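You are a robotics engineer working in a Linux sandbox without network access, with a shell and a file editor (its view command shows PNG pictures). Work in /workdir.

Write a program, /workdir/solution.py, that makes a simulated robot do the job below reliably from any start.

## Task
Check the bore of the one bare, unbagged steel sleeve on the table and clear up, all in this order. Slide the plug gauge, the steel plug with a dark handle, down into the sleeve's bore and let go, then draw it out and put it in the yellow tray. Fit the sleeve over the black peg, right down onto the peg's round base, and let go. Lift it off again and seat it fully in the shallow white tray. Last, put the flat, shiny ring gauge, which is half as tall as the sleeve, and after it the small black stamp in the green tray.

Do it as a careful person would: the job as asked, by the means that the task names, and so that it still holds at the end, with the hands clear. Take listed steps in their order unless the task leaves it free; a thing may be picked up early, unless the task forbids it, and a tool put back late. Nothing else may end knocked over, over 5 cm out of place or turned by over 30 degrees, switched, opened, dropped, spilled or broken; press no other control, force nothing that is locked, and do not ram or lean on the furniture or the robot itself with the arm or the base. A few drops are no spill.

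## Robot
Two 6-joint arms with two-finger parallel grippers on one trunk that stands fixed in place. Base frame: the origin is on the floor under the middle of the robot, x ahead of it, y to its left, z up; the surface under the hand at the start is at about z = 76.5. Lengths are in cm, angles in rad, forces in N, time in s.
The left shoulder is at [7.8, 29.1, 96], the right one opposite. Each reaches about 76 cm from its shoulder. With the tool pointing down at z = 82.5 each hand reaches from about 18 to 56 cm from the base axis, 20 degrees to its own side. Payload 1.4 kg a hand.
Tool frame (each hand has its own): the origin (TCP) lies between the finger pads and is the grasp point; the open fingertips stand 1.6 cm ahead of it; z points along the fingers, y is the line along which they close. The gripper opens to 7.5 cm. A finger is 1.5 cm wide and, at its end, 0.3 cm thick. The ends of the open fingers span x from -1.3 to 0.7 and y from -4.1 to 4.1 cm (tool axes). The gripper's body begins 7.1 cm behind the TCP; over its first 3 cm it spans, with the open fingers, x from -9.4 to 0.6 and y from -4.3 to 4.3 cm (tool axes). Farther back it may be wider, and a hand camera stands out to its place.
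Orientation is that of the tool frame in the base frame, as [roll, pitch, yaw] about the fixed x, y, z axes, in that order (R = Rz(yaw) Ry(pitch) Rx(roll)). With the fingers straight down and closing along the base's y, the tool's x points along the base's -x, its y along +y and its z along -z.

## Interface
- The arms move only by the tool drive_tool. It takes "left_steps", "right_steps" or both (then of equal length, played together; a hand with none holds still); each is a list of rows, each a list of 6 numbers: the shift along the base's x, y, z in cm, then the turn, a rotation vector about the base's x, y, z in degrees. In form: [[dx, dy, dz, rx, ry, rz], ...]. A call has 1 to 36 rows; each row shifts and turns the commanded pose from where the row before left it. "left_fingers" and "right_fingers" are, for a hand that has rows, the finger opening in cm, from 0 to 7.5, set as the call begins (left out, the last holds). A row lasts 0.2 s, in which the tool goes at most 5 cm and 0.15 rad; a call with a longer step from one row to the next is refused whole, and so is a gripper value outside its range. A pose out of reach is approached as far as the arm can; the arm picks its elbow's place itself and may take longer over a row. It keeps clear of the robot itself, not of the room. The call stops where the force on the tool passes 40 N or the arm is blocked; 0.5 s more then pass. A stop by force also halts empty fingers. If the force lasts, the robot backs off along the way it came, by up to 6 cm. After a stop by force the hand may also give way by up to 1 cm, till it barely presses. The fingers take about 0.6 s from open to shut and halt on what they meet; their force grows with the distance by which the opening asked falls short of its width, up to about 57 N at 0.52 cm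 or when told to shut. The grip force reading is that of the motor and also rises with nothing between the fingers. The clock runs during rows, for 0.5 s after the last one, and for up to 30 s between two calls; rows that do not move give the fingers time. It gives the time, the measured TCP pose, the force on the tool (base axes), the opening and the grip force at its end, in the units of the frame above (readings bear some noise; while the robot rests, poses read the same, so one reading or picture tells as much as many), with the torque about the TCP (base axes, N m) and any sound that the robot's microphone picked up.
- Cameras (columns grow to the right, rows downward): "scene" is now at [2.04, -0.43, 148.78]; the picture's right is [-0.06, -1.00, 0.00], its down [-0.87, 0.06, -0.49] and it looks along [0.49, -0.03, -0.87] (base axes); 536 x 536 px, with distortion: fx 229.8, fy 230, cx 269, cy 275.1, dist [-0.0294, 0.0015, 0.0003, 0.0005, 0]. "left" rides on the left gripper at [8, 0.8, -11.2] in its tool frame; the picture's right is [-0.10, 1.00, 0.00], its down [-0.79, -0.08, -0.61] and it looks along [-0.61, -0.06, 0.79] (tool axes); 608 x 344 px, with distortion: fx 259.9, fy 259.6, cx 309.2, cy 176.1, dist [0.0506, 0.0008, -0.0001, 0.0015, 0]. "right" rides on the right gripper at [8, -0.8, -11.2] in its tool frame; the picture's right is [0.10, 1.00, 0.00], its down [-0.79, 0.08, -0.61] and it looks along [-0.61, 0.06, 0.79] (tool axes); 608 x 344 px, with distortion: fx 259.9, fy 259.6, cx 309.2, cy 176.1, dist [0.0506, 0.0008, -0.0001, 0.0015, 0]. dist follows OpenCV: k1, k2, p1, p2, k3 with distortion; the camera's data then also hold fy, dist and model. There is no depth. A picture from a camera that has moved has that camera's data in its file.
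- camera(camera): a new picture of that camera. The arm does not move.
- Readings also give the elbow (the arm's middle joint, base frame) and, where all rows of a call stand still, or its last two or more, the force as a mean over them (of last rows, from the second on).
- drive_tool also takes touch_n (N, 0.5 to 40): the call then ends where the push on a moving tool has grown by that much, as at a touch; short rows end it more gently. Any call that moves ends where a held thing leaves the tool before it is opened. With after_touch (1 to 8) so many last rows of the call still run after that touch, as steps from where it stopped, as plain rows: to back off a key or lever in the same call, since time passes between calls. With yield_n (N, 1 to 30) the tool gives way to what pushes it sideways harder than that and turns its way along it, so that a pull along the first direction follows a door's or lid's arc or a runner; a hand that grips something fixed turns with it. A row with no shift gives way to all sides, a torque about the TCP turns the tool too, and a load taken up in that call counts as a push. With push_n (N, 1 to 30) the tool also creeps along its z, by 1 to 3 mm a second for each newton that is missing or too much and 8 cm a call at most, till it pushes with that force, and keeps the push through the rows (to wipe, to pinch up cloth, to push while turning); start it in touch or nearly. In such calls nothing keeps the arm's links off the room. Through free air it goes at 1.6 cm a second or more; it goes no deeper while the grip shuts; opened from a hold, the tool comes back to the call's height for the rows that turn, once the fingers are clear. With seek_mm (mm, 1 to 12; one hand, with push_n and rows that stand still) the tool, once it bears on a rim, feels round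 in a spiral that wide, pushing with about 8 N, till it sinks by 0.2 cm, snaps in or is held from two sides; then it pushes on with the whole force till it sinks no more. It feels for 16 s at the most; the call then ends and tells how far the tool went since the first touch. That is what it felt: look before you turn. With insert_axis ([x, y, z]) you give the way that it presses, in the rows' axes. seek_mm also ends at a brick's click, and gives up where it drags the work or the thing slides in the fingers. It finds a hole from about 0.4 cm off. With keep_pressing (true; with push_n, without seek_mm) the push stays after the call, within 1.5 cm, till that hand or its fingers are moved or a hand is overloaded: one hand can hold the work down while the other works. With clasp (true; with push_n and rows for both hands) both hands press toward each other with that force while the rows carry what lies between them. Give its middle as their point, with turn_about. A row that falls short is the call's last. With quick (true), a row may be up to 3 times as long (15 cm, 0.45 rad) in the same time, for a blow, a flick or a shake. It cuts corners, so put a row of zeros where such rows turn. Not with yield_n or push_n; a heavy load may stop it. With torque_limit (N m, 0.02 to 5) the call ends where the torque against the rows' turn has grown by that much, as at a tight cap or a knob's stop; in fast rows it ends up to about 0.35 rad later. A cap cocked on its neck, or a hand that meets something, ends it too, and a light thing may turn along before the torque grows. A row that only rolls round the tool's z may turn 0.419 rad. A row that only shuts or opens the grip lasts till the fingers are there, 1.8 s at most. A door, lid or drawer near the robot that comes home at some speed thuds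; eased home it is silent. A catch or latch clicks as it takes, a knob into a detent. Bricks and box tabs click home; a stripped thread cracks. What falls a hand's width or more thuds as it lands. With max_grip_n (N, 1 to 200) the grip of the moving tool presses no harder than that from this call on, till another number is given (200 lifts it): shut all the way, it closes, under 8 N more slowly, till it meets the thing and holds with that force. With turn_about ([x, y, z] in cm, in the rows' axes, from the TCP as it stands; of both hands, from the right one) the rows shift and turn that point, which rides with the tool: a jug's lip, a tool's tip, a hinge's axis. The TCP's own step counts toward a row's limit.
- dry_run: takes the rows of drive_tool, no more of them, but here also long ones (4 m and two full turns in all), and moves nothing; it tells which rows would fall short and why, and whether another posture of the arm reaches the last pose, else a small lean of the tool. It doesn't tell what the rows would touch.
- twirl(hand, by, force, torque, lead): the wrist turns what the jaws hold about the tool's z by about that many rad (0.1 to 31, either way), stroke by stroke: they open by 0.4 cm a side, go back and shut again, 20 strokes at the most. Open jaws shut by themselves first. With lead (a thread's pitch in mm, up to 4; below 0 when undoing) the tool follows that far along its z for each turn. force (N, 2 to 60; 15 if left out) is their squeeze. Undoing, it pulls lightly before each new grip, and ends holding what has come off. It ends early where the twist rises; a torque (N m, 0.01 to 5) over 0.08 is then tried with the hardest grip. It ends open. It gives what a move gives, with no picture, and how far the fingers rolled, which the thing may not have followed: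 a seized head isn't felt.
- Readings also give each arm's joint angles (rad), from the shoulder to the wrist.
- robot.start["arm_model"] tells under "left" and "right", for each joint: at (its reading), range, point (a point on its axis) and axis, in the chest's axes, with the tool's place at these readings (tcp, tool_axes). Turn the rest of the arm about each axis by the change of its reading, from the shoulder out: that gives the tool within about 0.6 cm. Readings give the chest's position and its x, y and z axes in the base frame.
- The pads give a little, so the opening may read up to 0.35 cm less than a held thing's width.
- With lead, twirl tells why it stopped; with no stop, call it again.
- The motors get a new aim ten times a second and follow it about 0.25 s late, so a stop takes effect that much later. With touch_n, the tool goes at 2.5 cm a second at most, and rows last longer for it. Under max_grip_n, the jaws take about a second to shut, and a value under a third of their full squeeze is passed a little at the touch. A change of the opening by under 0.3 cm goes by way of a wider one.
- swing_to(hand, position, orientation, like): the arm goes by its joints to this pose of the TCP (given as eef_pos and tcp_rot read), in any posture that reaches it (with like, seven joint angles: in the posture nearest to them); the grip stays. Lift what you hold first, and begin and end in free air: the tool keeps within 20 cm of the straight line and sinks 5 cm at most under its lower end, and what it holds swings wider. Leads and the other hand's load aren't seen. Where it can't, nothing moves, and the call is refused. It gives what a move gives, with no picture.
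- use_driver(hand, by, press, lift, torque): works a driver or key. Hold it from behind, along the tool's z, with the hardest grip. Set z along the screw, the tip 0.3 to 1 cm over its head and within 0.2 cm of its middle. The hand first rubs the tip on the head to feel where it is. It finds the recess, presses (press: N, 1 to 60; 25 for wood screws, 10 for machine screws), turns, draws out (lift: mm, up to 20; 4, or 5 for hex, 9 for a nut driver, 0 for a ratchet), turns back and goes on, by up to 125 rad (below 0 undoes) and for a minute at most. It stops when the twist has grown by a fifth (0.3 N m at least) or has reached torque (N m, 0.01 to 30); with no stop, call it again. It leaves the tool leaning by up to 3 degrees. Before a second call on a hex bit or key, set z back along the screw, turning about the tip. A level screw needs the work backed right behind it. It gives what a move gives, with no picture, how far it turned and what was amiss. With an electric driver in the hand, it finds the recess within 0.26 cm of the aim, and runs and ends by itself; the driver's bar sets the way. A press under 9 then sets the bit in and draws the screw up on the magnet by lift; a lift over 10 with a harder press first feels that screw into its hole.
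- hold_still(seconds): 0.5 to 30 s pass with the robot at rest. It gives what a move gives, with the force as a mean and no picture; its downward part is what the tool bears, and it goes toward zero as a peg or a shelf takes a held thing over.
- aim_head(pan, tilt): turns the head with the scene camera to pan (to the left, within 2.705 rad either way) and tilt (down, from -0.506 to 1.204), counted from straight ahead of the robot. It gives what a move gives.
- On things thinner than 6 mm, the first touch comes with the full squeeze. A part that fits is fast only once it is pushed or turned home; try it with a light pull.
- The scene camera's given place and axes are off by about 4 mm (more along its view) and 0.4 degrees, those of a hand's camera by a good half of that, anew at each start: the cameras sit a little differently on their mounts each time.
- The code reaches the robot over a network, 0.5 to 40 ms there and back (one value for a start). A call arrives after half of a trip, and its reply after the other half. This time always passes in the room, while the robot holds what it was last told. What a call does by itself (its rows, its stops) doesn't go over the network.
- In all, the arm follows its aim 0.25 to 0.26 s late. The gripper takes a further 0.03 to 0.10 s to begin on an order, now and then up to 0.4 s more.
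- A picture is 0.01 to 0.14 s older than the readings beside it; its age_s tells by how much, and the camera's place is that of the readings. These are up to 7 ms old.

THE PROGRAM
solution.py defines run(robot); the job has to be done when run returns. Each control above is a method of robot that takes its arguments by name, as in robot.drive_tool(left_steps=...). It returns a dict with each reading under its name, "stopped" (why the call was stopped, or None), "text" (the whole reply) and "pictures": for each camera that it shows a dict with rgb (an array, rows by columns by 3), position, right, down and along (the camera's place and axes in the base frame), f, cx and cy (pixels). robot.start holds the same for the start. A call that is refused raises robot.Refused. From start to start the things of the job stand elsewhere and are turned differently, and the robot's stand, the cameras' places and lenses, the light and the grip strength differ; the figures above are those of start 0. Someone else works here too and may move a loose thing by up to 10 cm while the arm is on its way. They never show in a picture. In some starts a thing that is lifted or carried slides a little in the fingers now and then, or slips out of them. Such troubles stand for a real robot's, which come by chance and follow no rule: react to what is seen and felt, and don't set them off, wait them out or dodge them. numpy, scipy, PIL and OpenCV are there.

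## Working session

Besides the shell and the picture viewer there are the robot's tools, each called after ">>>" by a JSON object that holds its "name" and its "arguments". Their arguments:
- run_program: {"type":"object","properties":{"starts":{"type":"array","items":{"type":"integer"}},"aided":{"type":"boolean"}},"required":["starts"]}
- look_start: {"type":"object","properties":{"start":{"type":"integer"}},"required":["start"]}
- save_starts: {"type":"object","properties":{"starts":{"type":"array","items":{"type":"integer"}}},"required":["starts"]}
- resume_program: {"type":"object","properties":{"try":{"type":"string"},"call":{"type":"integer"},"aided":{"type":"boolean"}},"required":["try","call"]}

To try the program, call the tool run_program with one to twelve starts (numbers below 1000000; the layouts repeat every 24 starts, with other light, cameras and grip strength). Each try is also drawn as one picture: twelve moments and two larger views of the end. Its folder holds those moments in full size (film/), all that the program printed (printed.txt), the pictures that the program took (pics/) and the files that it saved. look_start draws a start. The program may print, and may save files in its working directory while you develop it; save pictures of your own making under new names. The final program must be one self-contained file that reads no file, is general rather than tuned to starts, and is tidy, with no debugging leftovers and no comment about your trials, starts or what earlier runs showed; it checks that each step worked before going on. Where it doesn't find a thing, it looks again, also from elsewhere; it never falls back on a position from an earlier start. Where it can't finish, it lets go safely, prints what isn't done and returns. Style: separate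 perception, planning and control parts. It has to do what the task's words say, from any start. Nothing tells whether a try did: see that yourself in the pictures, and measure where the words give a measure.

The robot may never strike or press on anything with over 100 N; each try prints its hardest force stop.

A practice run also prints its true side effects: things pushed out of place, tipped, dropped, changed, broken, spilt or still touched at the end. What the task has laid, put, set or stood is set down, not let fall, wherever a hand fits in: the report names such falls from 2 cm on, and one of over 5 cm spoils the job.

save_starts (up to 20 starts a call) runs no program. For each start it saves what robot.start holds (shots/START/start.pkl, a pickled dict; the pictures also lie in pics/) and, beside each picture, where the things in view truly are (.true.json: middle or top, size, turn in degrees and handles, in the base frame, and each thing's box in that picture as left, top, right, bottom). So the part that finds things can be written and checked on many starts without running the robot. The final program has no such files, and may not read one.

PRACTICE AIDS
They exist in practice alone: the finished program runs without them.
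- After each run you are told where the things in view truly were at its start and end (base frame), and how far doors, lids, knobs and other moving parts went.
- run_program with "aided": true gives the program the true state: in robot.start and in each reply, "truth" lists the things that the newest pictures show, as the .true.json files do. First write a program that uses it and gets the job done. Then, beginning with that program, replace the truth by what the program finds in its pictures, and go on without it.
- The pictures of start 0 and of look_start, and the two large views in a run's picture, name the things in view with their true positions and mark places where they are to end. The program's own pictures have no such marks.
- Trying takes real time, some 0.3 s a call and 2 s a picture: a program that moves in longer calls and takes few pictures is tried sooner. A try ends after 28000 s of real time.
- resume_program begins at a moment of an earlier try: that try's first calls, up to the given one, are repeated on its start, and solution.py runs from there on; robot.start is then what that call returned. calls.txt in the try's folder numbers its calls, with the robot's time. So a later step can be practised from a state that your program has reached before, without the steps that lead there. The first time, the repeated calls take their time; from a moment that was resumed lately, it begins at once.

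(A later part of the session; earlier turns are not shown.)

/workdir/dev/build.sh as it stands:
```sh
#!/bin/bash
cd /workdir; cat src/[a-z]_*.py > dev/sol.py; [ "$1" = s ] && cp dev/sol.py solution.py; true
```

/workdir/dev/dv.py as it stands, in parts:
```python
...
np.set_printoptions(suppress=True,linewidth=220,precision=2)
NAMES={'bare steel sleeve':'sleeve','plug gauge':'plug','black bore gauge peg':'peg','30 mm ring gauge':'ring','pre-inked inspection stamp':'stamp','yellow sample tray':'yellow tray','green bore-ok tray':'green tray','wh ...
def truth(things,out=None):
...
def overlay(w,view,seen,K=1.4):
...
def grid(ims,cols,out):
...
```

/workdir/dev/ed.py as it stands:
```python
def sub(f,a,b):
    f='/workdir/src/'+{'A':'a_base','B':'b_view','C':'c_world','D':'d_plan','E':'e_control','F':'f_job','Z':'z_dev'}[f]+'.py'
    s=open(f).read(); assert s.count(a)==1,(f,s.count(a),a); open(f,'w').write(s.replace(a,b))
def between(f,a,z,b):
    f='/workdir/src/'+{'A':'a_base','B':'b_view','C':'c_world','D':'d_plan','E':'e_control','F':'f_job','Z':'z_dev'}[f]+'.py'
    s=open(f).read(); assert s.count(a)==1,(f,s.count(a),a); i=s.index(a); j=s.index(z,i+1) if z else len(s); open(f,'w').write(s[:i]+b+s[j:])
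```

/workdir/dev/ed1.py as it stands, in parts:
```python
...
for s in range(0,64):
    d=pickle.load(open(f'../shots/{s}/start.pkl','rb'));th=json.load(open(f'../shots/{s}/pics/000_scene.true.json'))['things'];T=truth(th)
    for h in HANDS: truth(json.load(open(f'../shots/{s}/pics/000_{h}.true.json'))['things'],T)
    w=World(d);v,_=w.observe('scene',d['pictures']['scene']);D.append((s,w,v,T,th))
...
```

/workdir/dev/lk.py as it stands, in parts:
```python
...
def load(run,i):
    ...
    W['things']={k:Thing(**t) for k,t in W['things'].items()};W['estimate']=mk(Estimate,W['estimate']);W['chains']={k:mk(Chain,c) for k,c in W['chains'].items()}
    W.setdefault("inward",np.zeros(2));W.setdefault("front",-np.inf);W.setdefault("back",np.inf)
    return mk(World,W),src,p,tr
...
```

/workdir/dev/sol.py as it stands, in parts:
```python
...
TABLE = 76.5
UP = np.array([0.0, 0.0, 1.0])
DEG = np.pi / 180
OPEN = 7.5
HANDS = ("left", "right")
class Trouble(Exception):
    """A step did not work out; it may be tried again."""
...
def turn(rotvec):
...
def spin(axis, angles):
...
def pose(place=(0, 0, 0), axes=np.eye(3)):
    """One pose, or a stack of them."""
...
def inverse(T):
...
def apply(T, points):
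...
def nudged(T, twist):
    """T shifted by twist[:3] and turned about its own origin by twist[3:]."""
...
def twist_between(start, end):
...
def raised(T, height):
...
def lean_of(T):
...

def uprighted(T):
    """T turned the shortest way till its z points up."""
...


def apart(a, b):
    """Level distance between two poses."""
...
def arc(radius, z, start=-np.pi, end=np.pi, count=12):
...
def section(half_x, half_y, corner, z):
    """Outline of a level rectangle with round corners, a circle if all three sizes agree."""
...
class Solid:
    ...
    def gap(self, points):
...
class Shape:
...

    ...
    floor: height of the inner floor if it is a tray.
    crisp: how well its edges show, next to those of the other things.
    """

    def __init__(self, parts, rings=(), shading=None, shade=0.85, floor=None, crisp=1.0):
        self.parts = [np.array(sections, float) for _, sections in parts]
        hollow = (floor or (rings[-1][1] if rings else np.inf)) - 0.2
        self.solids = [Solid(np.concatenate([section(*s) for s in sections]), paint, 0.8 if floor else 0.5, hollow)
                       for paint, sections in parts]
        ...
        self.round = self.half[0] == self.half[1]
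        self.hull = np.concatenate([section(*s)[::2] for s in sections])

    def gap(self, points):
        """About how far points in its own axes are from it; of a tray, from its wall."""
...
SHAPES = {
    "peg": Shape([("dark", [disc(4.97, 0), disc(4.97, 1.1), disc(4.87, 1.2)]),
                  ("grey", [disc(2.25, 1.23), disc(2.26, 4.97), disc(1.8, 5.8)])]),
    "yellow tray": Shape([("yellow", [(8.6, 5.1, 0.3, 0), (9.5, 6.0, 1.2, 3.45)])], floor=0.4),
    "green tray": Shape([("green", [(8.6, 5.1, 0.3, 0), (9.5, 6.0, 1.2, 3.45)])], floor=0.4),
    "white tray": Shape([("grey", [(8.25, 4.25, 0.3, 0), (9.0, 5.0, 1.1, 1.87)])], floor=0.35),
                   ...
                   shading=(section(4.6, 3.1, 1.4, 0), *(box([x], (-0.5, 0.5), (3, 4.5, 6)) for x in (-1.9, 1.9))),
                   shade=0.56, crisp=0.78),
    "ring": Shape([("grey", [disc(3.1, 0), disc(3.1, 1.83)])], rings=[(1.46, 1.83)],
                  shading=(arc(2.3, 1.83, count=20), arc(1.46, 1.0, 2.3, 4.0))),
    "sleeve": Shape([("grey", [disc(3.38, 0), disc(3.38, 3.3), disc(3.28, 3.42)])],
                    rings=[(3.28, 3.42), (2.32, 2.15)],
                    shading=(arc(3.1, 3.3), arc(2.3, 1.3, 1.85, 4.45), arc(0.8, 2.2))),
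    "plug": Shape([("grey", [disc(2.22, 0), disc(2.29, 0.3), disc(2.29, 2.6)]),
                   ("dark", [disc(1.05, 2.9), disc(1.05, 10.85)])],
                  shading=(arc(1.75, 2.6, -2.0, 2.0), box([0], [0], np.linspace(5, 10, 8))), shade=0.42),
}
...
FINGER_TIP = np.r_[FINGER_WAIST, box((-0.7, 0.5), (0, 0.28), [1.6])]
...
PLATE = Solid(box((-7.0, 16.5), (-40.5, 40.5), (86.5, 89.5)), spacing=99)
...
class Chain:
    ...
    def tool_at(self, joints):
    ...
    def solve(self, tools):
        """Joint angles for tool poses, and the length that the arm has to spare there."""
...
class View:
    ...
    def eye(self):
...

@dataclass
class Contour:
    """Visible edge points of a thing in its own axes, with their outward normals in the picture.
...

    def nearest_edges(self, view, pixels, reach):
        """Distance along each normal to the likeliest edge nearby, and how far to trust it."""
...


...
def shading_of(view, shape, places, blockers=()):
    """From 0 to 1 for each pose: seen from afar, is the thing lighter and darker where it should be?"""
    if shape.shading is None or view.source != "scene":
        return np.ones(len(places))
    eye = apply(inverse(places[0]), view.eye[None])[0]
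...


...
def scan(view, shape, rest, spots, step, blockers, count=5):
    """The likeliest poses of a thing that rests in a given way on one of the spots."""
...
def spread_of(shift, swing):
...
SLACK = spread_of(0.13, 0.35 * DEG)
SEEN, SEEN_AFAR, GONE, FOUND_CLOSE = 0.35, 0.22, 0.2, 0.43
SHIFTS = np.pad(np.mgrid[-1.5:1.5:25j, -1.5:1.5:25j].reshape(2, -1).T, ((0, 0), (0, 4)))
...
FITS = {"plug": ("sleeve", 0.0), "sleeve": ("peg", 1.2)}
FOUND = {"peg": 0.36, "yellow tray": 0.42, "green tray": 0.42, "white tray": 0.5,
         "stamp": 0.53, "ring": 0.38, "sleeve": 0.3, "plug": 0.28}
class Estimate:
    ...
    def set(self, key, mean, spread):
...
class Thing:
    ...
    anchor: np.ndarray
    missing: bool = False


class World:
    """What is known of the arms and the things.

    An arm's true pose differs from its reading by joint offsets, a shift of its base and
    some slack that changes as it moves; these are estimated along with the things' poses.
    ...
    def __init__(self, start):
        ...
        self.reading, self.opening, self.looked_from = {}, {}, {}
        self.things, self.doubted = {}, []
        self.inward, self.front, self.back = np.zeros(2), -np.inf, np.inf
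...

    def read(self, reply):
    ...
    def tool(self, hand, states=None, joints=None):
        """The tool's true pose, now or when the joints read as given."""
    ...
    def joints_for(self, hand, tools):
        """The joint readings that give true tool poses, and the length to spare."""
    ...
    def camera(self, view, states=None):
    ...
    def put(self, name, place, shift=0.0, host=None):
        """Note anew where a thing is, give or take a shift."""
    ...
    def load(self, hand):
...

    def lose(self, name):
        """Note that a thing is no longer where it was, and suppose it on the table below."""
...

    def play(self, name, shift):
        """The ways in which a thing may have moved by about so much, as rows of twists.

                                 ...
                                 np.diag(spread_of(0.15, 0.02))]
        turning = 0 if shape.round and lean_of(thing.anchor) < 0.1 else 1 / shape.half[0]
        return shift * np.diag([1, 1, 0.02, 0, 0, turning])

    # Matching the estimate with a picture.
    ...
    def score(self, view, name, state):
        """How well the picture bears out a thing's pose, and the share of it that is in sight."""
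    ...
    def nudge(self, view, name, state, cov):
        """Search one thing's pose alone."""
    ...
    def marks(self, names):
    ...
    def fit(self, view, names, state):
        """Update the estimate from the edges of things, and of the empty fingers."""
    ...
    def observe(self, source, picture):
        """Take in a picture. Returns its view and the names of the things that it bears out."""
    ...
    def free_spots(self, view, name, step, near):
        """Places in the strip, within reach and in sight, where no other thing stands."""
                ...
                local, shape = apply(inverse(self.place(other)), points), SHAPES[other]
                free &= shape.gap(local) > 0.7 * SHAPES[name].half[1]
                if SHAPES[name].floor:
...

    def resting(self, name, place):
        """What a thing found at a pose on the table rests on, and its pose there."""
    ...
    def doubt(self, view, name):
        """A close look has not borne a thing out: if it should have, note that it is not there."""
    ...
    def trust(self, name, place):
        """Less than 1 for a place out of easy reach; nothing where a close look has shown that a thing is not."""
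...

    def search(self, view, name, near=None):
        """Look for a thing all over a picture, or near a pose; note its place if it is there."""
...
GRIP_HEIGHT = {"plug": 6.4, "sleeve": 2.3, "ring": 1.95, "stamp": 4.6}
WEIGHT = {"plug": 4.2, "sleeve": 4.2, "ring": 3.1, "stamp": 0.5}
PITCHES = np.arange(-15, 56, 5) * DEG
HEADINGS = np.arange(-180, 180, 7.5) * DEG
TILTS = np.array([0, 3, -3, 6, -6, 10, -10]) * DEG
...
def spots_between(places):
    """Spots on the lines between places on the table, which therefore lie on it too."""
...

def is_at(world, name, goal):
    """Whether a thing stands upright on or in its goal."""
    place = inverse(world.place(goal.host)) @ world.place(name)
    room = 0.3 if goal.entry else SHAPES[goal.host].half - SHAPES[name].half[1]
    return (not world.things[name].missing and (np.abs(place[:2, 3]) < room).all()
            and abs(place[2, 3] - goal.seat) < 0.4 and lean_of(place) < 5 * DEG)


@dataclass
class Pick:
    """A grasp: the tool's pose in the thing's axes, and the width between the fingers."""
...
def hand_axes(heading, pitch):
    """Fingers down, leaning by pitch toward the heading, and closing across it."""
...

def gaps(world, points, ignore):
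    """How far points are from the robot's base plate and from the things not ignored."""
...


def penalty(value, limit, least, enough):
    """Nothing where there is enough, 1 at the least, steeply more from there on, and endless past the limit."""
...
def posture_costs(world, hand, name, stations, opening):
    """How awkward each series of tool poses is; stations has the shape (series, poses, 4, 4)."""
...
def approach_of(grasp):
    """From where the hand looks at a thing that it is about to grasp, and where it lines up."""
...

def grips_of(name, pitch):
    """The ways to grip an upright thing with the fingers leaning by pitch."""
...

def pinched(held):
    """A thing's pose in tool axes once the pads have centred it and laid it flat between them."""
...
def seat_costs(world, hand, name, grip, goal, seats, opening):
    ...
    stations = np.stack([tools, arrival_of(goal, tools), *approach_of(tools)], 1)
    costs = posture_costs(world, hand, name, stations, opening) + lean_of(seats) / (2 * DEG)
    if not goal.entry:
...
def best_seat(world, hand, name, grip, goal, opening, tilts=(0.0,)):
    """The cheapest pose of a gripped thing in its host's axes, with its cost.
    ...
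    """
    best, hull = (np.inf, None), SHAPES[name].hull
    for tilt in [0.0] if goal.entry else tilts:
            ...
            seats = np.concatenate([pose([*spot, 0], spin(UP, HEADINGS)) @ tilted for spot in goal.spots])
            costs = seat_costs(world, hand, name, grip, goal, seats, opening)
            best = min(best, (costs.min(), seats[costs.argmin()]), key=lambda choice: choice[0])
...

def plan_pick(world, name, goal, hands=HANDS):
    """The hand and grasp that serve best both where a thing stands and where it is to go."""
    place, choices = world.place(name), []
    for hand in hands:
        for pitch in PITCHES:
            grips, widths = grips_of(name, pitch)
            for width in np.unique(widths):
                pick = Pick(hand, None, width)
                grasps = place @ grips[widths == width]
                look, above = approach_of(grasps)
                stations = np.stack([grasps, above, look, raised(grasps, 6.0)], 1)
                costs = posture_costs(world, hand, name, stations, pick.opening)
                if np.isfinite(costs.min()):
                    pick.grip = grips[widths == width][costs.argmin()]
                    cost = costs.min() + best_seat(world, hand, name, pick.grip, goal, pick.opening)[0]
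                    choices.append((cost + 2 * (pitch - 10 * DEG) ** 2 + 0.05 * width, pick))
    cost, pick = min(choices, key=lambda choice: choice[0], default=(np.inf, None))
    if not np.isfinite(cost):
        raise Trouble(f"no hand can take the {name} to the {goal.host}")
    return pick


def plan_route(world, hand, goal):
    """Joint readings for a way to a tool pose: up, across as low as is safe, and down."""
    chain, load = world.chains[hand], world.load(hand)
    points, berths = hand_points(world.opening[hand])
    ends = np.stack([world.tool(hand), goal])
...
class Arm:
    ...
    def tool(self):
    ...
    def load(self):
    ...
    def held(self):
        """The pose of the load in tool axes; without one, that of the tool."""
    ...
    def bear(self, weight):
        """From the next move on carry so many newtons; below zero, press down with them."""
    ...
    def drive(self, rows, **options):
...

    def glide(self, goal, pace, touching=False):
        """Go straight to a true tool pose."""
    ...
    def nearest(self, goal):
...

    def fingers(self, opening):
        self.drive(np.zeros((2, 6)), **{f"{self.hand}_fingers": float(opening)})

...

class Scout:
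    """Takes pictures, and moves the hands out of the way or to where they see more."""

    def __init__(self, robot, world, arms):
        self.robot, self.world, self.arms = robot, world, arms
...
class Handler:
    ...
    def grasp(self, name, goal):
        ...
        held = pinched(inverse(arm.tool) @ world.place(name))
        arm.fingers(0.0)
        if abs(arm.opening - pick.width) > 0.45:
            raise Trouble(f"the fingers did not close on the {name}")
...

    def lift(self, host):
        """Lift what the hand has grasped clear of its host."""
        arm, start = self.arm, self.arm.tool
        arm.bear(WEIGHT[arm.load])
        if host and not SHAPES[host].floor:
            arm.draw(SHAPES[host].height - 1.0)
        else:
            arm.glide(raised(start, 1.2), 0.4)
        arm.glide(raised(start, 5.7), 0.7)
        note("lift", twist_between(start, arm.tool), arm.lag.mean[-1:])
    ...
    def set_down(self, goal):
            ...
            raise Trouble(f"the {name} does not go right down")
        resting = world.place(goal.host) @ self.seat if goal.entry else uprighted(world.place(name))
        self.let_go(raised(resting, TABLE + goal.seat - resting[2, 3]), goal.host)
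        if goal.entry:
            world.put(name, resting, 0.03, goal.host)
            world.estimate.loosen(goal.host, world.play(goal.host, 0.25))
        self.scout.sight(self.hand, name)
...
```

```bash
cd /workdir/dev; cat > /tmp/e3.py <<'EOF'
from ed import *
between('D','def plan_pick','def plan_route','''def plan_pick(world, name, goal, hands=HANDS):
    """The hand and grasp that serve best both where a thing stands or lies and where it is to go."""
    place, choices = world.place(name), []
    floor = apply(place, SHAPES[name].hull)[:, 2].min()
    for hand in hands:
        for pitch in STEEP_PITCHES if toppled(place) else PITCHES:
            grips, widths = grips_of(name, pitch)
            for width in np.unique(widths):
                pick, grasps = Pick(hand, None, width), place @ grips[widths == width]
                short = np.maximum(floor + 0.15 - apply(grasps, FINGER_TIP)[..., 2].min(1), 0)
                grasps = raised(grasps, short)
                stations = np.stack([grasps, *approach_of(grasps), raised(grasps, 6.0)], 1)
                costs = posture_costs(world, hand, name, stations, pick.opening) + short ** 2
                costs += penalty(-np.abs(grasps[:, 2, 1]), -0.4, -0.2, -0.05)
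                if np.isfinite(costs.min()):
                    pick.grip = inverse(place) @ grasps[costs.argmin()]
                    cost = costs.min() + best_seat(world, hand, name, pick.grip, goal, pick.opening)[0]
                    choices.append((cost + 2 * (pitch - 10 * DEG) ** 2 + 0.05 * width, pick))
    cost, pick = min(choices, key=lambda choice: choice[0], default=(np.inf, None))
    if not np.isfinite(cost):
        raise Trouble(f"no hand can take the {name} to the {goal.host or 'table'}")
    note("cost", cost)
    return pick


''')
sub('D',"HEADINGS = ","STEEP_PITCHES = np.arange(-70, 71, 5) * DEG\nHEADINGS = ")
sub('A','''def uprighted(T):''','''def toppled(T):
    return lean_of(T) > 30 * DEG


def uprighted(T):''')
EOF
python -c "
import sys;sys.path.insert(0,'.');exec(open('/tmp/e3.py').read())"; ./build.sh
cat > t11.py <<'EOF'
from dv import *
L={}
for s in range(64):
    L.setdefault(s%24,{});truth(json.load(open(f'../shots/{s}/pics/000_scene.true.json'))['things'],L[s%24])
    for h in HANDS: truth(json.load(open(f'../shots/{s}/pics/000_{h}.true.json'))['things'],L[s%24])
rng=np.random.default_rng(int(sys.argv[1]))
costs=[];sol.note=lambda *a: costs.append(a[1]) if a[0]=='cost' else None
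for s in rng.permutation(24)[:14]:
    w=World(pickle.load(open(f'../shots/{s}/start.pkl','rb')));T=L[s]
    if len(T)<8: continue
    for n in T: w.put(n,T[n],0.0)
    aside=spots_between(np.array([w.place(n)[:2,3] for n in w.things]))
    for n,host in (('plug',rng.choice(['sleeve','yellow tray'])),('stamp','green tray')):
        sh=SHAPES[n]
        for _ in range(100):
            xy=T[n][:2,3]+rng.uniform()*(T[host][:2,3]-T[n][:2,3])+rng.normal(0,2,2);az=rng.uniform(-np.pi,np.pi)
            P=pose([*xy,TABLE],spin(UP,az)@spin(np.array([0,1.,0]),(95 if n=='plug' else 90)*DEG)@spin(UP,rng.choice([0,np.pi/2],p=[.2,.8])))
            P=raised(P,TABLE-apply(P,sh.hull)[:,2].min())
            pts=apply(P,np.r_[sh.hull,np.concatenate([so.points for so in sh.solids])])
            if gaps(w,pts,[n]).min()>0: break
        h,P=w.resting(n,P);w.put(n,P,0.,h);t0=time.time()
        try:
            p=plan_pick(w,n,aside);G=P@p.grip;c,seat=best_seat(w,p.hand,n,p.grip,aside,p.opening);H=w.place(None)@seat@p.grip
            print(s,n,h,'gap %.1f'%gaps(w,pts,[n]).min(),'az %.0f'%(az/DEG),p.hand,'pick lean %.0f place %.0f'%(180-lean_of(G)/DEG,np.arcsin(-H[2,0])/DEG),'w',p.width,'cost %.1f seat %.1f'%(costs[-1],c),'dist %.0f'%apart(H,G),'%.0fs'%(time.time()-t0))
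        except Trouble as e: print(s,n,h,'gap %.1f'%gaps(w,pts,[n]).min(),'az %.0f'%(az/DEG),xy,'FAIL','%.0fs'%(time.time()-t0))
        w.put(n,T[n],0.)
EOF
export OMP_NUM_THREADS=1; (python t11.py 0 > /tmp/o0 & python t11.py 1 > /tmp/o1; wait); cat /tmp/o0 /tmp/o1
```

```text
4 plug None gap 0.2 az 156 [37.45 -3.57] FAIL 0s
4 stamp green tray gap 0.0 az -58 [52.44 25.36] FAIL 0s
21 plug None gap 2.4 az -72 right pick lean 30 place -65 w 2.1 cost 7.8 seat 3.3 dist 8 3s
21 stamp None gap 6.4 az -142 [35.31 16.38] FAIL 3s
10 plug None gap 0.2 az 84 right pick lean 38 place 60 w 2.1 cost 9.2 seat 0.8 dist 8 4s
10 stamp None gap 5.0 az 93 left pick lean 35 place -55 w 5.16 cost 11.0 seat 3.0 dist 9 2s
11 plug None gap 2.3 az -164 right pick lean 40 place -55 w 2.1 cost 4.1 seat 1.4 dist 4 2s
11 stamp None gap 1.4 az -49 [51.05 11.32] FAIL 0s
2 plug None gap 6.5 az -178 right pick lean 30 place -65 w 2.1 cost 15.6 seat 3.1 dist 9 1s
2 stamp None gap 5.5 az 166 right pick lean 35 place 55 w 2.34 cost 3.8 seat 0.7 dist 3 6s
23 plug None gap 2.8 az -10 [ 35.79 -15.04] FAIL 0s
23 stamp None gap 7.9 az 111 left pick lean 45 place -45 w 5.16 cost 4.4 seat 0.7 dist 3 2s
3 plug None gap 2.1 az -149 [34.32 -9.58] FAIL 0s
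3 stamp None gap 1.7 az -139 left pick lean 35 place 55 w 5.16 cost 3.8 seat 0.9 dist 1 7s
20 plug None gap 2.1 az -9 [ 37.46 -13.84] FAIL 0s
20 stamp green tray gap 0.1 az 76 [51.53 19.31] FAIL 1s
8 plug None gap 4.7 az -22 [46.84  6.33] FAIL 0s
8 stamp None gap 4.3 az -111 [26.08 36.51] FAIL 1s
0 plug None gap 1.4 az 71 left pick lean 46 place -50 w 2.1 cost 10.5 seat 1.7 dist 7 4s
0 stamp None gap 1.1 az -121 left pick lean 35 place 55 w 5.16 cost 3.2 seat 0.8 dist 9 8s
16 plug None gap 8.4 az 177 [ 35.77 -21.16] FAIL 0s
16 stamp None gap 2.2 az -131 right pick lean 40 place -50 w 5.16 cost 5.1 seat 1.6 dist 7 3s
1 plug yellow tray gap 0.0 az -111 right pick lean 41 place 55 w 2.1 cost 8.4 seat 0.7 dist 5 6s
1 stamp green tray gap 1.0 az 97 left pick lean 40 place 50 w 5.16 cost 8.8 seat 0.4 dist 4 6s
21 plug None gap 2.2 az -45 [ 46.25 -21.45] FAIL 0s
21 stamp None gap 4.2 az -43 [32.69 16.74] FAIL 0s
7 plug None gap 0.1 az 48 [ 39.26 -26.02] FAIL 0s
7 stamp None gap 0.8 az 179 left pick lean 45 place -45 w 5.16 cost 3.9 seat 0.8 dist 5 2s
17 plug None gap 1.9 az 71 left pick lean 35 place -60 w 2.1 cost 6.9 seat 2.1 dist 2 2s
17 stamp None gap 5.3 az -67 [37.89 21.84] FAIL 1s
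16 plug None gap 2.8 az 0 [ 32.56 -10.09] FAIL 0s
16 stamp None gap 2.1 az -126 right pick lean 35 place -55 w 5.16 cost 10.2 seat 3.1 dist 3 4s
23 plug None gap 5.7 az -39 right pick lean 31 place 65 w 2.1 cost 13.6 seat 1.8 dist 2 3s
23 stamp green tray gap 0.2 az 45 [44.5  15.63] FAIL 0s
15 plug None gap 7.4 az 159 right pick lean 36 place 60 w 2.1 cost 3.8 seat 0.4 dist 6 6s
15 stamp None gap 0.7 az -2 [46.31 23.68] FAIL 0s
20 plug None gap 1.3 az -170 right pick lean 35 place -60 w 2.1 cost 5.2 seat 1.7 dist 11 2s
20 stamp None gap 5.5 az -100 left pick lean 35 place 55 w 5.16 cost 3.3 seat 0.6 dist 6 6s
11 plug None gap 3.9 az 130 right pick lean 40 place -55 w 2.1 cost 4.6 seat 1.4 dist 6 5s
11 stamp green tray gap 0.2 az 11 [56.8  20.74] FAIL 0s
2 plug None gap 2.5 az -123 right pick lean 35 place 60 w 2.1 cost 3.2 seat 0.9 dist 14 5s
2 stamp None gap 2.3 az 78 left pick lean 35 place 55 w 5.16 cost 9.1 seat 0.7 dist 7 3s
10 plug None gap 4.5 az -111 right pick lean 35 place 60 w 2.1 cost 3.1 seat 0.9 dist 4 5s
10 stamp None gap 1.5 az -85 [46.57  7.94] FAIL 0s
3 plug None gap 1.1 az 138 right pick lean 37 place 65 w 2.1 cost 12.5 seat 2.3 dist 22 3s
3 stamp None gap 5.7 az -147 [33.76 19.03] FAIL 1s
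```

```bash
cd /workdir/dev; cat > ap.sh <<'EOF'
#!/bin/bash
# apply an edit script and rebuild
cd /workdir/dev; python -c "
import sys;sys.path.insert(0,'.')
from ed import *
exec(open('$1').read())" && ./build.sh $2
EOF
chmod +x ap.sh; cat > /tmp/e4.py <<'EOF'
# geometry
sub('A','''def toppled(T):
    return lean_of(T) > 30 * DEG


''','')
sub('A','''    crisp: how well its edges show, next to those of the other things.
    """

    def __init__(self, parts, rings=(), shading=None, shade=0.85, floor=None, crisp=1.0):
''','''    crisp: how well its edges show, next to those of the other things.
    falls: ways in which it may lean or lie after a fall, as turns about x and y in degrees.
    """
    FACES = turn(np.array([(0, 0, 0), (90, 0, 0), (-90, 0, 0), (0, 90, 0), (0, -90, 0)]) * DEG)

    def __init__(self, parts, rings=(), shading=None, shade=0.85, floor=None, crisp=1.0, falls=()):
''')
sub('A','''        self.hull = np.concatenate([section(*s)[::2] for s in sections])
''','''        self.hull = np.concatenate([np.zeros((1, 3))] + [section(*s)[::2] for s in sections])
        self.falls = [self.rested(turn(np.r_[fall, 0] * DEG)) for fall in falls]

    def rested(self, axes):
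        """Its pose with these axes on a floor, its middle over the origin."""
        middle = axes[:, 2] * self.height / 2
        return pose([-middle[0], -middle[1], -(self.hull @ axes[2]).min()], axes)

    def rest(self, place):
        """How it is set down from a pose: upright if it is round, else on the face that is lowest."""
        return self.rested(self.FACES[0 if self.round else (self.FACES[:, 2] @ place[2, :3]).argmax()])

    def toppled(self, place):
        return self.height > 2 * self.half[0] and lean_of(place) > 30 * DEG
''')
sub('A',"shade=0.56, crisp=0.78),","shade=0.56, crisp=0.78, falls=[(90, 0), (0, 90), (60, 0), (25, 0)]),")
sub('A',"arc(1.46, 1.0, 2.3, 4.0))),","arc(1.46, 1.0, 2.3, 4.0)), falls=[(15, 0), (38, 0)]),")
sub('A',"arc(0.8, 2.2))),","arc(0.8, 2.2)), falls=[(15, 0), (35, 0)]),")
sub('A',"np.linspace(5, 10, 8))), shade=0.42),","np.linspace(5, 10, 8))), shade=0.42,\n                  falls=[(20, 0), (45, 0), (70, 0), (95, 0)]),")
# view
sub('B','''    if shape.shading is None or view.source != "scene":
''','''    if shape.shading is None or view.source != "scene" or lean_of(places[0]) > 0.1:
''')
sub('B','''    turns = [0.0] if shape.round and lean_of(rest) % np.pi < 0.1 else \\
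        np.arange(0, np.pi if lean_of(rest) < 0.1 else 2 * np.pi, min(1.5 * step / shape.half[0], 0.35))
''','''    upright, size = lean_of(rest) < 0.1, np.abs(apply(rest, shape.hull)[:, :2]).max()
    turns = [0.0] if upright and shape.round else np.arange(0, np.pi * (2 - upright), min(1.5 * step / size, 0.35))
''')
# world
between('C','    def lose(self','    def play','''    def grounded(self, name, floor=0.0):
        """The pose of a thing once it rests right below where it is, on a floor so high."""
        rest = SHAPES[name].rest(self.place(name))
        frame = uprighted(self.place(name) @ inverse(rest))
        return raised(frame, TABLE + floor - frame[2, 3]) @ rest

    def lose(self, name):
        """Note that a thing has fallen, and suppose it on the table below."""
        self.put(name, self.grounded(name), 1.0)
        self.things[name].missing = True
        self.fallen.add(name)

''')
sub('C',"self.things, self.doubted = {}, []","self.things, self.doubted, self.fallen = {}, [], set()")
sub('C','''        turning = 0 if shape.round and lean_of(thing.anchor) < 0.1 else 1 / shape.half[0]
        return shift * np.diag([1, 1, 0.02, 0, 0, turning])
''','''        if thing.askew:
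            return shift * np.diag(spread_of(1.0, 0.2))
        return shift * np.diag([1, 1, 0.02, 0, 0, 0 if shape.round else 1 / shape.half[0]])
''')
sub('C','''    missing: bool = False

''','''    missing: bool = False

    @property
    def askew(self):
        return lean_of(self.anchor) > 0.01

''')
between('C','    def search(self',None,'''    def guesses(self, view, name, near):
        """Where a thing may be by a coarse scan of a picture, as host, pose and doubt."""
        shape, blockers, guesses = SHAPES[name], self.blockers(view, name), []
        for rest, step in [(np.eye(4), 1.0 if shape.floor else 0.5)] + [(fall, 1.0) for fall in shape.falls * (name in self.fallen)]:
            places = scan(view, shape, rest, self.free_spots(view, name, step, near), step, blockers)
            guesses += [(*self.resting(name, place), 0.7 * step) for place in places]
        host, seat = FITS.get(name, (None, 0))
        if name in self.things and host in self.marks(self.things):
            guesses.append((host, raised(self.place(host), seat), 0.03))
        if name in self.fallen:
            guesses += [(None, nudged(place, [0, 0, 1.0, 0.02, 0, 0]), 1.0) for _, place, _ in guesses if lean_of(place) < 0.01]
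        return guesses

    def weigh(self, view, name, host, place, shift):
        """Refine a guess. Returns how well the picture bears it out, and the guess as refined."""
        self.put(name, place, 0.0, host)
        state, askew = self.estimate.mean, self.things[name].askew
        for size in (shift, 0.4 * shift) if askew else [shift]:
            state = self.nudge(view, name, state, self.play(name, size) ** 2)
        (score, share), place = self.score(view, name, state), self.place(name, state)
        score *= min(1.0, share + (0.15 if host is None else 0.45))
        score *= self.trust(name, place) if view.source == "scene" else 1
        if askew:
            score -= ASKEW + 0.1 * max(TABLE - 0.3 - apply(place, SHAPES[name].hull)[:, 2].min(), 0)
        return score, place, 1.0 if askew else 4 * shift, host

    def search(self, view, name, near=None):
        """Look for a thing all over a picture, or near a pose; note its place if it is there."""
        before = (self.place(name), 0.3, self.things[name].host) if name in self.things else None
        view.camera = self.camera(view)
        finds = [self.weigh(view, name, *guess) for guess in self.guesses(view, name, near)]
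        note("finds", name, [(round(float(f[0]), 2), f[1][:3, 3].round(1).tolist(), round(lean_of(f[1]) / DEG)) for f in sorted(finds, key=lambda f: -f[0])[:3]]); self.finds = finds
        score, *found = max(finds, key=lambda find: find[0], default=(0.0,))
        if score > (FOUND[name] if view.source == "scene" else FOUND_CLOSE):
            self.put(name, *found)
            self.fit(view, [name], self.estimate.mean)
            return True
        if before:
            self.put(name, *before)
            self.things[name].missing = True
        else:
            self.things.pop(name, None)
        return False
''')
sub('C',"SEEN, SEEN_AFAR, GONE, FOUND_CLOSE = 0.35, 0.22, 0.2, 0.43","SEEN, SEEN_AFAR, GONE, FOUND_CLOSE, ASKEW = 0.35, 0.22, 0.2, 0.43, 0.06")
sub('C',"free &= shape.gap(local) > 0.7 * SHAPES[name].half[1]","free &= (shape.gap(local) > 0.7 * SHAPES[name].half[1]) | (name in self.fallen)")
# planning
sub('D',"STEEP_PITCHES = np.arange(-70, 71, 5) * DEG\n","")
between('D','def is_at','@dataclass\nclass Pick','''def is_at(world, name, goal):
    """Whether a thing rests flat on or in its goal."""
    place = inverse(world.place(goal.host)) @ world.place(name) @ inverse(SHAPES[name].rest(world.place(name)))
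    room = 0.3 if goal.entry else SHAPES[goal.host].half - SHAPES[name].half[1]
    return (not world.things[name].missing and (np.abs(place[:2, 3]) < room).all()
            and abs(place[2, 3] - goal.seat) < 0.5 and lean_of(place) < 8 * DEG)


''')
between('D','def grips_of','def pinched','''def grasps_of(name, place, pitch):
    """Tool poses that grasp a thing across its axis with the fingers leaning by pitch, and the widths there."""
    shape, height = SHAPES[name], GRIP_HEIGHT[name]
    if shape.toppled(place):
        axes = hand_axes(np.arctan2(place[1, 2], place[0, 2]) + np.array([0, np.pi]), max(pitch, 0))
        height = shape.height - 2.0
    else:
        axes = place[:3, :3] @ hand_axes(HEADINGS if shape.round else np.arange(4) * np.pi / 2, pitch)
    grasps = pose(apply(place, height * UP[None]) + 0.3 * axes[:, :, 0], axes)
    part = shape.parts[-1].max(0)
    widths = 2 * np.where(np.abs(axes[:, :, 1] @ place[:3, 1]) > 0.7, part[1], part[0])
    lowest = apply(grasps, FINGER_TIP)[..., 2].min(1) - np.abs(axes[:, 2, 1]) * OPEN / 2
    return raised(grasps, np.maximum(apply(place, shape.hull)[:, 2].min() + 0.15 - lowest, 0)), widths


def swings(name, place):
    """Whether a thing lies so that its weight will swing it upright in a light grip."""
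    return SHAPES[name].round and SHAPES[name].toppled(place)


def carried(name, place, grasp):
    """The pose of a thing about a grasp once it is lifted."""
    if not swings(name, place):
        return place
    upright = uprighted(place)[:3, :3] @ place[:3, :3].T
    return pose(grasp[:3, 3], upright) @ pose(-grasp[:3, 3]) @ place


''')
between('D','    best, hull = (np.inf','            costs = seat_costs','''    best, shape = (np.inf, None), SHAPES[name]
    rest = shape.rest(world.place(name))[:3, :3]
    for tilt in [0.0] if goal.entry else tilts:
        if abs(tilt) / (2 * DEG) < best[0]:
            tilted = shape.rested(rest @ spin(grip[:3, 1], tilt))
            seats = np.concatenate([pose([*spot, goal.seat], spin(UP, HEADINGS)) @ tilted for spot in goal.spots])
''')
sub('D',"costs = posture_costs(world, hand, name, stations, opening) + lean_of(seats) / (2 * DEG)","costs = posture_costs(world, hand, name, stations, opening) + lean_of(seats @ inverse(shape.rest(places[0]))) / (2 * DEG)")
between('D','    floor = apply(place','    cost, pick = min(choices','''    for hand in hands:
        for pitch in PITCHES:
            grasps, widths = grasps_of(name, place, pitch)
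            for width in np.unique(widths):
                pick, fitting = Pick(hand, None, width), grasps[widths == width]
                stations = np.stack([fitting, *approach_of(fitting), raised(fitting, 6.0)], 1)
                costs = posture_costs(world, hand, name, stations, pick.opening)
                if np.isfinite(costs.min()):
                    grasp = fitting[costs.argmin()]
                    pick.grip, held = inverse(place) @ grasp, inverse(carried(name, place, grasp)) @ grasp
                    cost = costs.min() + best_seat(world, hand, name, held, goal, pick.opening)[0]
                    choices.append((cost + 2 * (pitch - 10 * DEG) ** 2 + 0.05 * width, pick))
''')
# control
between('E','    def glide(self','    def nearest','''    def trace(self, tools, pace, touching=False):
        """Go through a series of true tool poses."""
        joints, spare = self.world.joints_for(self.hand, tools)
        if spare.min() < 0 or self.chain.room(joints[-1]) < 0:
            raise Trouble("a pose is out of reach")
        self.run(joints, pace, touching)

    def glide(self, goal, pace, touching=False):
        """Go straight to a true tool pose."""
        self.trace(nudged(self.tool, np.linspace(0, 1, 9)[1:, None] * twist_between(self.tool, goal)), pace, touching)

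''')
sub('E','''    def fingers(self, opening):
        self.drive(np.zeros((2, 6)), **{f"{self.hand}_fingers": float(opening)})''','''    def fingers(self, opening, force=200):
        self.drive(np.zeros((2, 6)), max_grip_n=force, **{f"{self.hand}_fingers": float(opening)})''')
# job
sub('F','''        arm.fingers(0.0)
        if abs(arm.opening - pick.width) > 0.45:''','''        arm.fingers(0.0)
        if not -0.45 < arm.opening - pick.width < 0.8:''')
sub('F','''        arm, start = self.arm, self.arm.tool
        arm.bear(WEIGHT[arm.load])
        if host and not SHAPES[host].floor:
''','''        arm, start = self.arm, self.arm.tool
        arm.bear(WEIGHT[arm.load])
        if swings(arm.load, self.world.place(arm.load)):
            self.swing_up()
            start = raised(arm.tool, -2.0)
        elif host and not SHAPES[host].floor:
''')
sub('F','''    def lift(self, host):''','''    def swing_up(self):
        """Raise a toppled load about its foot in a light grip, till it hangs."""
        arm, name, start = self.arm, self.arm.load, self.arm.tool
        place = self.world.place(name)
        hanging = inverse(start) @ carried(name, place, start)
        swing = np.linspace(0, 1, 9)[1:, None] * twist_between(place, uprighted(place))[3:]
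        foot = place[:3, 3] - UP * (place[2, 3] - apply(place, SHAPES[name].hull)[:, 2].min())
        path = pose(foot + turn(swing) @ (start[:3, 3] - foot), start[:3, :3])
        arm.fingers(0.0, LIGHT_GRIP)
        arm.trace(np.r_[path, raised(path[-1:], 2.0)], 0.5, touching=True)
        arm.fingers(0.0)
        self.world.put(name, arm.tool @ hanging, 1.5, self.hand)

    def lift(self, host):''')
sub('F',"\n\n\nclass Scout:","\nLIGHT_GRIP = 8\n\n\nclass Scout:")
sub('F','''        resting = world.place(goal.host) @ self.seat if goal.entry else uprighted(world.place(name))
        self.let_go(raised(resting, TABLE + goal.seat - resting[2, 3]), goal.host)
        if goal.entry:
            world.put(name, resting, 0.03, goal.host)
''','''        resting = world.place(goal.host) @ self.seat if goal.entry else world.grounded(name, goal.seat)
        self.let_go(resting, goal.host)
        if goal.entry:
            world.put(name, resting, 0.03, goal.host)
''')
EOF
./ap.sh /tmp/e4.py; sed -i 's/W.setdefault("inward"/W.setdefault("fallen",set());W.setdefault("inward"/' lk.py
cat > t12.py <<'EOF'
from lk import *
run=sys.argv[1];name=sys.argv[2];ims=[]
for i in sys.argv[3:]:
    w,src,p,tr=load(run,int(i));w.fallen.add(name);v,seen=w.observe(src,p);t0=time.time()
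    r=w.search(v,name,near=w.place(name) if src!='scene' else None)
    print(i,src,r,'%.0fs'%(time.time()-t0),[(round(float(f[0]),2),f[1][:3,3].round(1).tolist(),round(lean_of(f[1])/DEG)) for f in sorted(w.finds,key=lambda f:-f[0])[:4]])
    print('   ',apply(w.place(name),np.array([[0,0,SHAPES[name].height/2]]))[0],lean_of(w.place(name))/DEG,tr.get(name))
    im=overlay(w,v,seen,1.5)
    ims.append(im[::-1,::-1].copy() if src!='scene' else im[250:550,150:650])
grid(ims,2,'/workdir/view/a.png')
EOF
python t12.py 015_start20 plug 19 20
```

```text
19 right True 3s [(0.47, [35.8, 0.6, 79.2], 68), (0.42, [36.0, 1.0, 78.4], 64), (0.41, [36.6, 2.0, 80.3], 89), (0.4, [36.7, 2.0, 80.2], 89)]
    [38.57  4.67 81.42] 67.96794056034831 {'name': 'plug gauge', 'centre': [38.1, 4.1, 81.5], 'size': [4.6, 4.6, 11.0], 'yaw': -31.0, 'tilt': 68, 'foot_top_z': [76.9, 86.0]}
20 scene True 6s [(0.56, [45.5, 35.0, 77.4], 38), (0.44, [36.9, 1.1, 78.0], 48), (0.42, [36.3, 1.1, 79.5], 94), (0.42, [36.1, 0.4, 78.6], 71)]
    [42.82 33.11 81.62] 37.71242408944075 {'name': 'plug gauge', 'centre': [38.1, 4.1, 81.5], 'size': [4.6, 4.6, 11.0], 'yaw': -31.0, 'tilt': 68, 'foot_top_z': [76.9, 86.0]}
```

View /workdir/view/a.png

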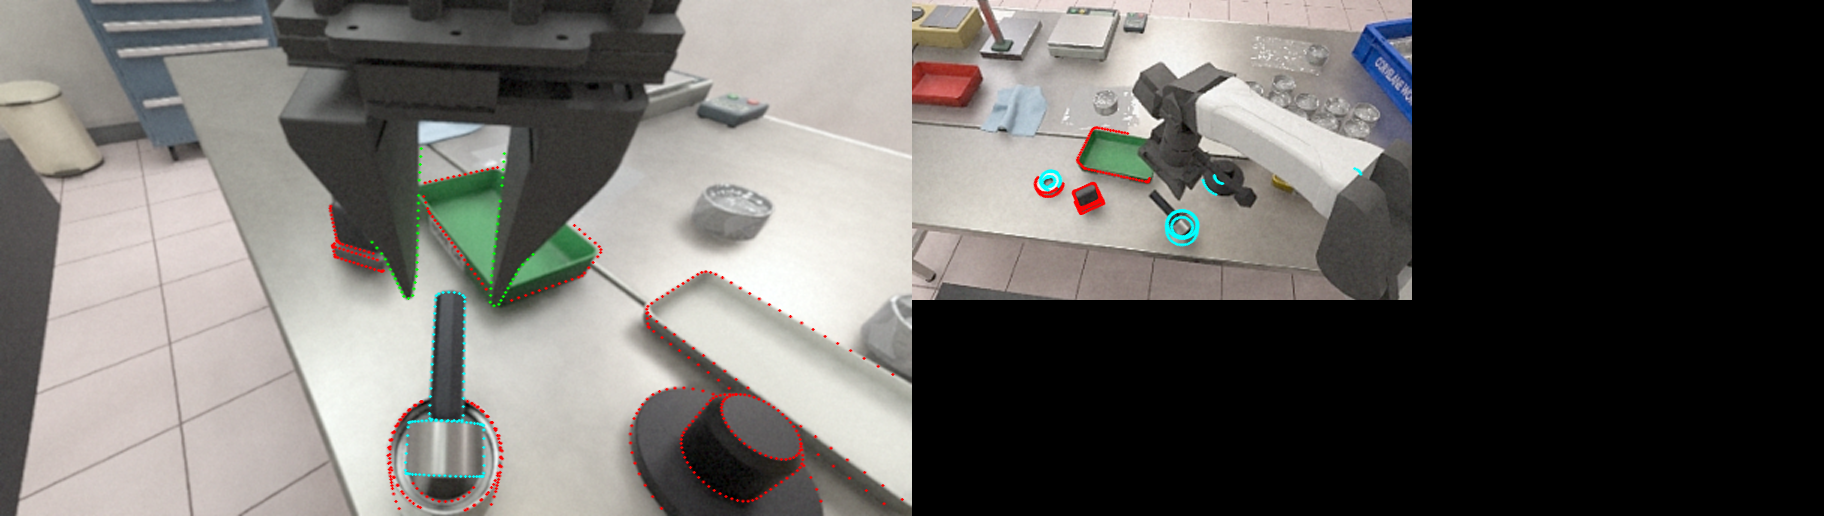

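```bash
cd /workdir/dev; cat > /tmp/e5.py <<'EOF'
sub('B',''' or view.source != "scene" or lean_of(places[0]) > 0.1:''',''' or view.source != "scene":''')
sub('C','''        if askew:
            score -= ASKEW + 0.1 * max(TABLE - 0.3 - apply(place, SHAPES[name].hull)[:, 2].min(), 0)
''','''        if askew:
            score -= ASKEW + 0.12 * self.oddness(name, place)
''')
sub('C','''    def weigh(self''','''    def gaps(self, points, ignore):
        """How far points are from the robot's base plate and from the standing things not ignored."""
        out = PLATE.gap(points)
        for name, thing in self.things.items():
            if name not in ignore and thing.host not in HANDS:
                out = np.minimum(out, SHAPES[name].gap(apply(inverse(self.place(name)), points)))
        return out

    def oddness(self, name, place):
        """By about how far a fallen thing would sink into the table or into others, or hang in the air."""
        shape = SHAPES[name]
        points = apply(place, np.concatenate([solid.points for solid in shape.solids]))
        low = points[:, 2].min() - TABLE
        sunk = -min(low, self.gaps(points, [name, *FITS.get(name, ())]).min())
        lying = shape.toppled(place) and lean_of(place) > 80 * DEG
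        afloat = min(self.gaps(points, [name]).min(), low if lying else np.inf)
        return np.clip(max(sunk - 0.3, afloat - 0.6), 0, 3)

    def weigh(self''')
between('D','def gaps(world','def penalty','')
import re
f='/workdir/src/d_plan.py';s=open(f).read();s=s.replace('gaps(world, ','world.gaps(');open(f,'w').write(s)
EOF
./ap.sh /tmp/e5.py; python t12.py 015_start20 plug 19 20 21 22
cat > drop.py <<'EOF'


# ---- practice harness: drop each load once on purpose ----
_carry = Handler.carry
_D = {'done': set(), 'rng': None}
def _dropping_carry(h):
    arm, w = h.arm, h.world
    if _D['rng'] is None: _D['rng'] = np.random.default_rng(int(abs(w.reading['left'][0, 3] + w.reading['right'][1, 3]) * 1e3))
    key, rng = (arm.load, h.goal.host), _D['rng']
    if h.goal.host and key not in _D['done']:
        _D['done'].add(key); name = arm.load
        share = rng.choice([0, rng.uniform(0, 1)]); goal = arm.tool.copy()
        goal[:2, 3] += share * (w.place(h.goal.host) - w.place(name))[:2, 3] + rng.normal(0, 0.8, 2)
        if name in ('plug', 'stamp'):
            goal = nudged(goal, np.r_[0, 0, 1.5, spin(UP, rng.uniform(0, 7))[:, 0] * rng.uniform(15, 48) * DEG])
        try:
            goal = arm.nearest(goal)
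            pts = apply(goal @ arm.held(), SHAPES[name].hull)
            while w.gaps(pts, [name]).min() < 2.6: goal = raised(goal, .5); pts[:, 2] += .5
            arm.travel(arm.nearest(goal))
        except Trouble as e: note('harness', e)
        note('DROP', name, w.place(name)[:3, 3], lean_of(w.place(name)) / DEG)
        r = arm.robot
        r.drive_tool(**{h.hand + '_steps': [[0] * 6] * 4, h.hand + '_fingers': 7.5})
        r.drive_tool(**{h.hand + '_steps': [[0, 0, 2, 0, 0, 0]] * 3})
        arm.aim = arm.chain.solve(raised(arm.chain.tool_at(arm.aim), 6.0))[0]
        arm.fingers(0.0)
    _carry(h)
Handler.carry = _dropping_carry
EOF
cat sol.py drop.py > ../solution.py
```

```text
19 right True 3s [(0.47, [35.8, 0.6, 79.2], 68), (0.42, [36.0, 1.0, 78.4], 64), (0.41, [36.6, 2.0, 80.3], 89), (0.4, [36.7, 2.0, 80.2], 89)]
    [38.57  4.67 81.42] 67.96794056034831 {'name': 'plug gauge', 'centre': [38.1, 4.1, 81.5], 'size': [4.6, 4.6, 11.0], 'yaw': -31.0, 'tilt': 68, 'foot_top_z': [76.9, 86.0]}
20 scene True 8s [(0.52, [45.4, 34.9, 77.5], 37), (0.27, [36.2, 2.1, 79.5], 20), (0.25, [38.0, 21.6, 76.5], 0), (0.22, [48.6, 27.8, 78.8], 65)]
    [42.68 33.   81.85] 37.69115961747574 {'name': 'plug gauge', 'centre': [38.1, 4.1, 81.5], 'size': [4.6, 4.6, 11.0], 'yaw': -31.0, 'tilt': 68, 'foot_top_z': [76.9, 86.0]}
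21 scene True 8s [(0.47, [45.7, 35.0, 77.4], 39), (0.26, [58.5, 10.8, 78.4], 36), (0.25, [38.0, 21.6, 76.5], 0), (0.24, [46.8, 7.0, 78.5], 73)]
    [42.94 33.18 81.51] 37.84358947904509 {'name': 'plug gauge', 'centre': [38.1, 4.1, 81.5], 'size': [4.6, 4.6, 11.0], 'yaw': -31.0, 'tilt': 68, 'foot_top_z': [76.9, 86.0]}
22 scene True 8s [(0.52, [45.2, 34.8, 77.9], 37), (0.41, [46.0, 35.2, 76.8], 38), (0.26, [57.7, 9.1, 78.8], 86), (0.26, [58.3, 10.3, 78.4], 37)]
    [42.5  32.88 82.19] 37.36113858362513 {'name': 'plug gauge', 'centre': [38.1, 4.1, 81.5], 'size': [4.6, 4.6, 11.0], 'yaw': -31.0, 'tilt': 68, 'foot_top_z': [76.9, 86.0]}
```

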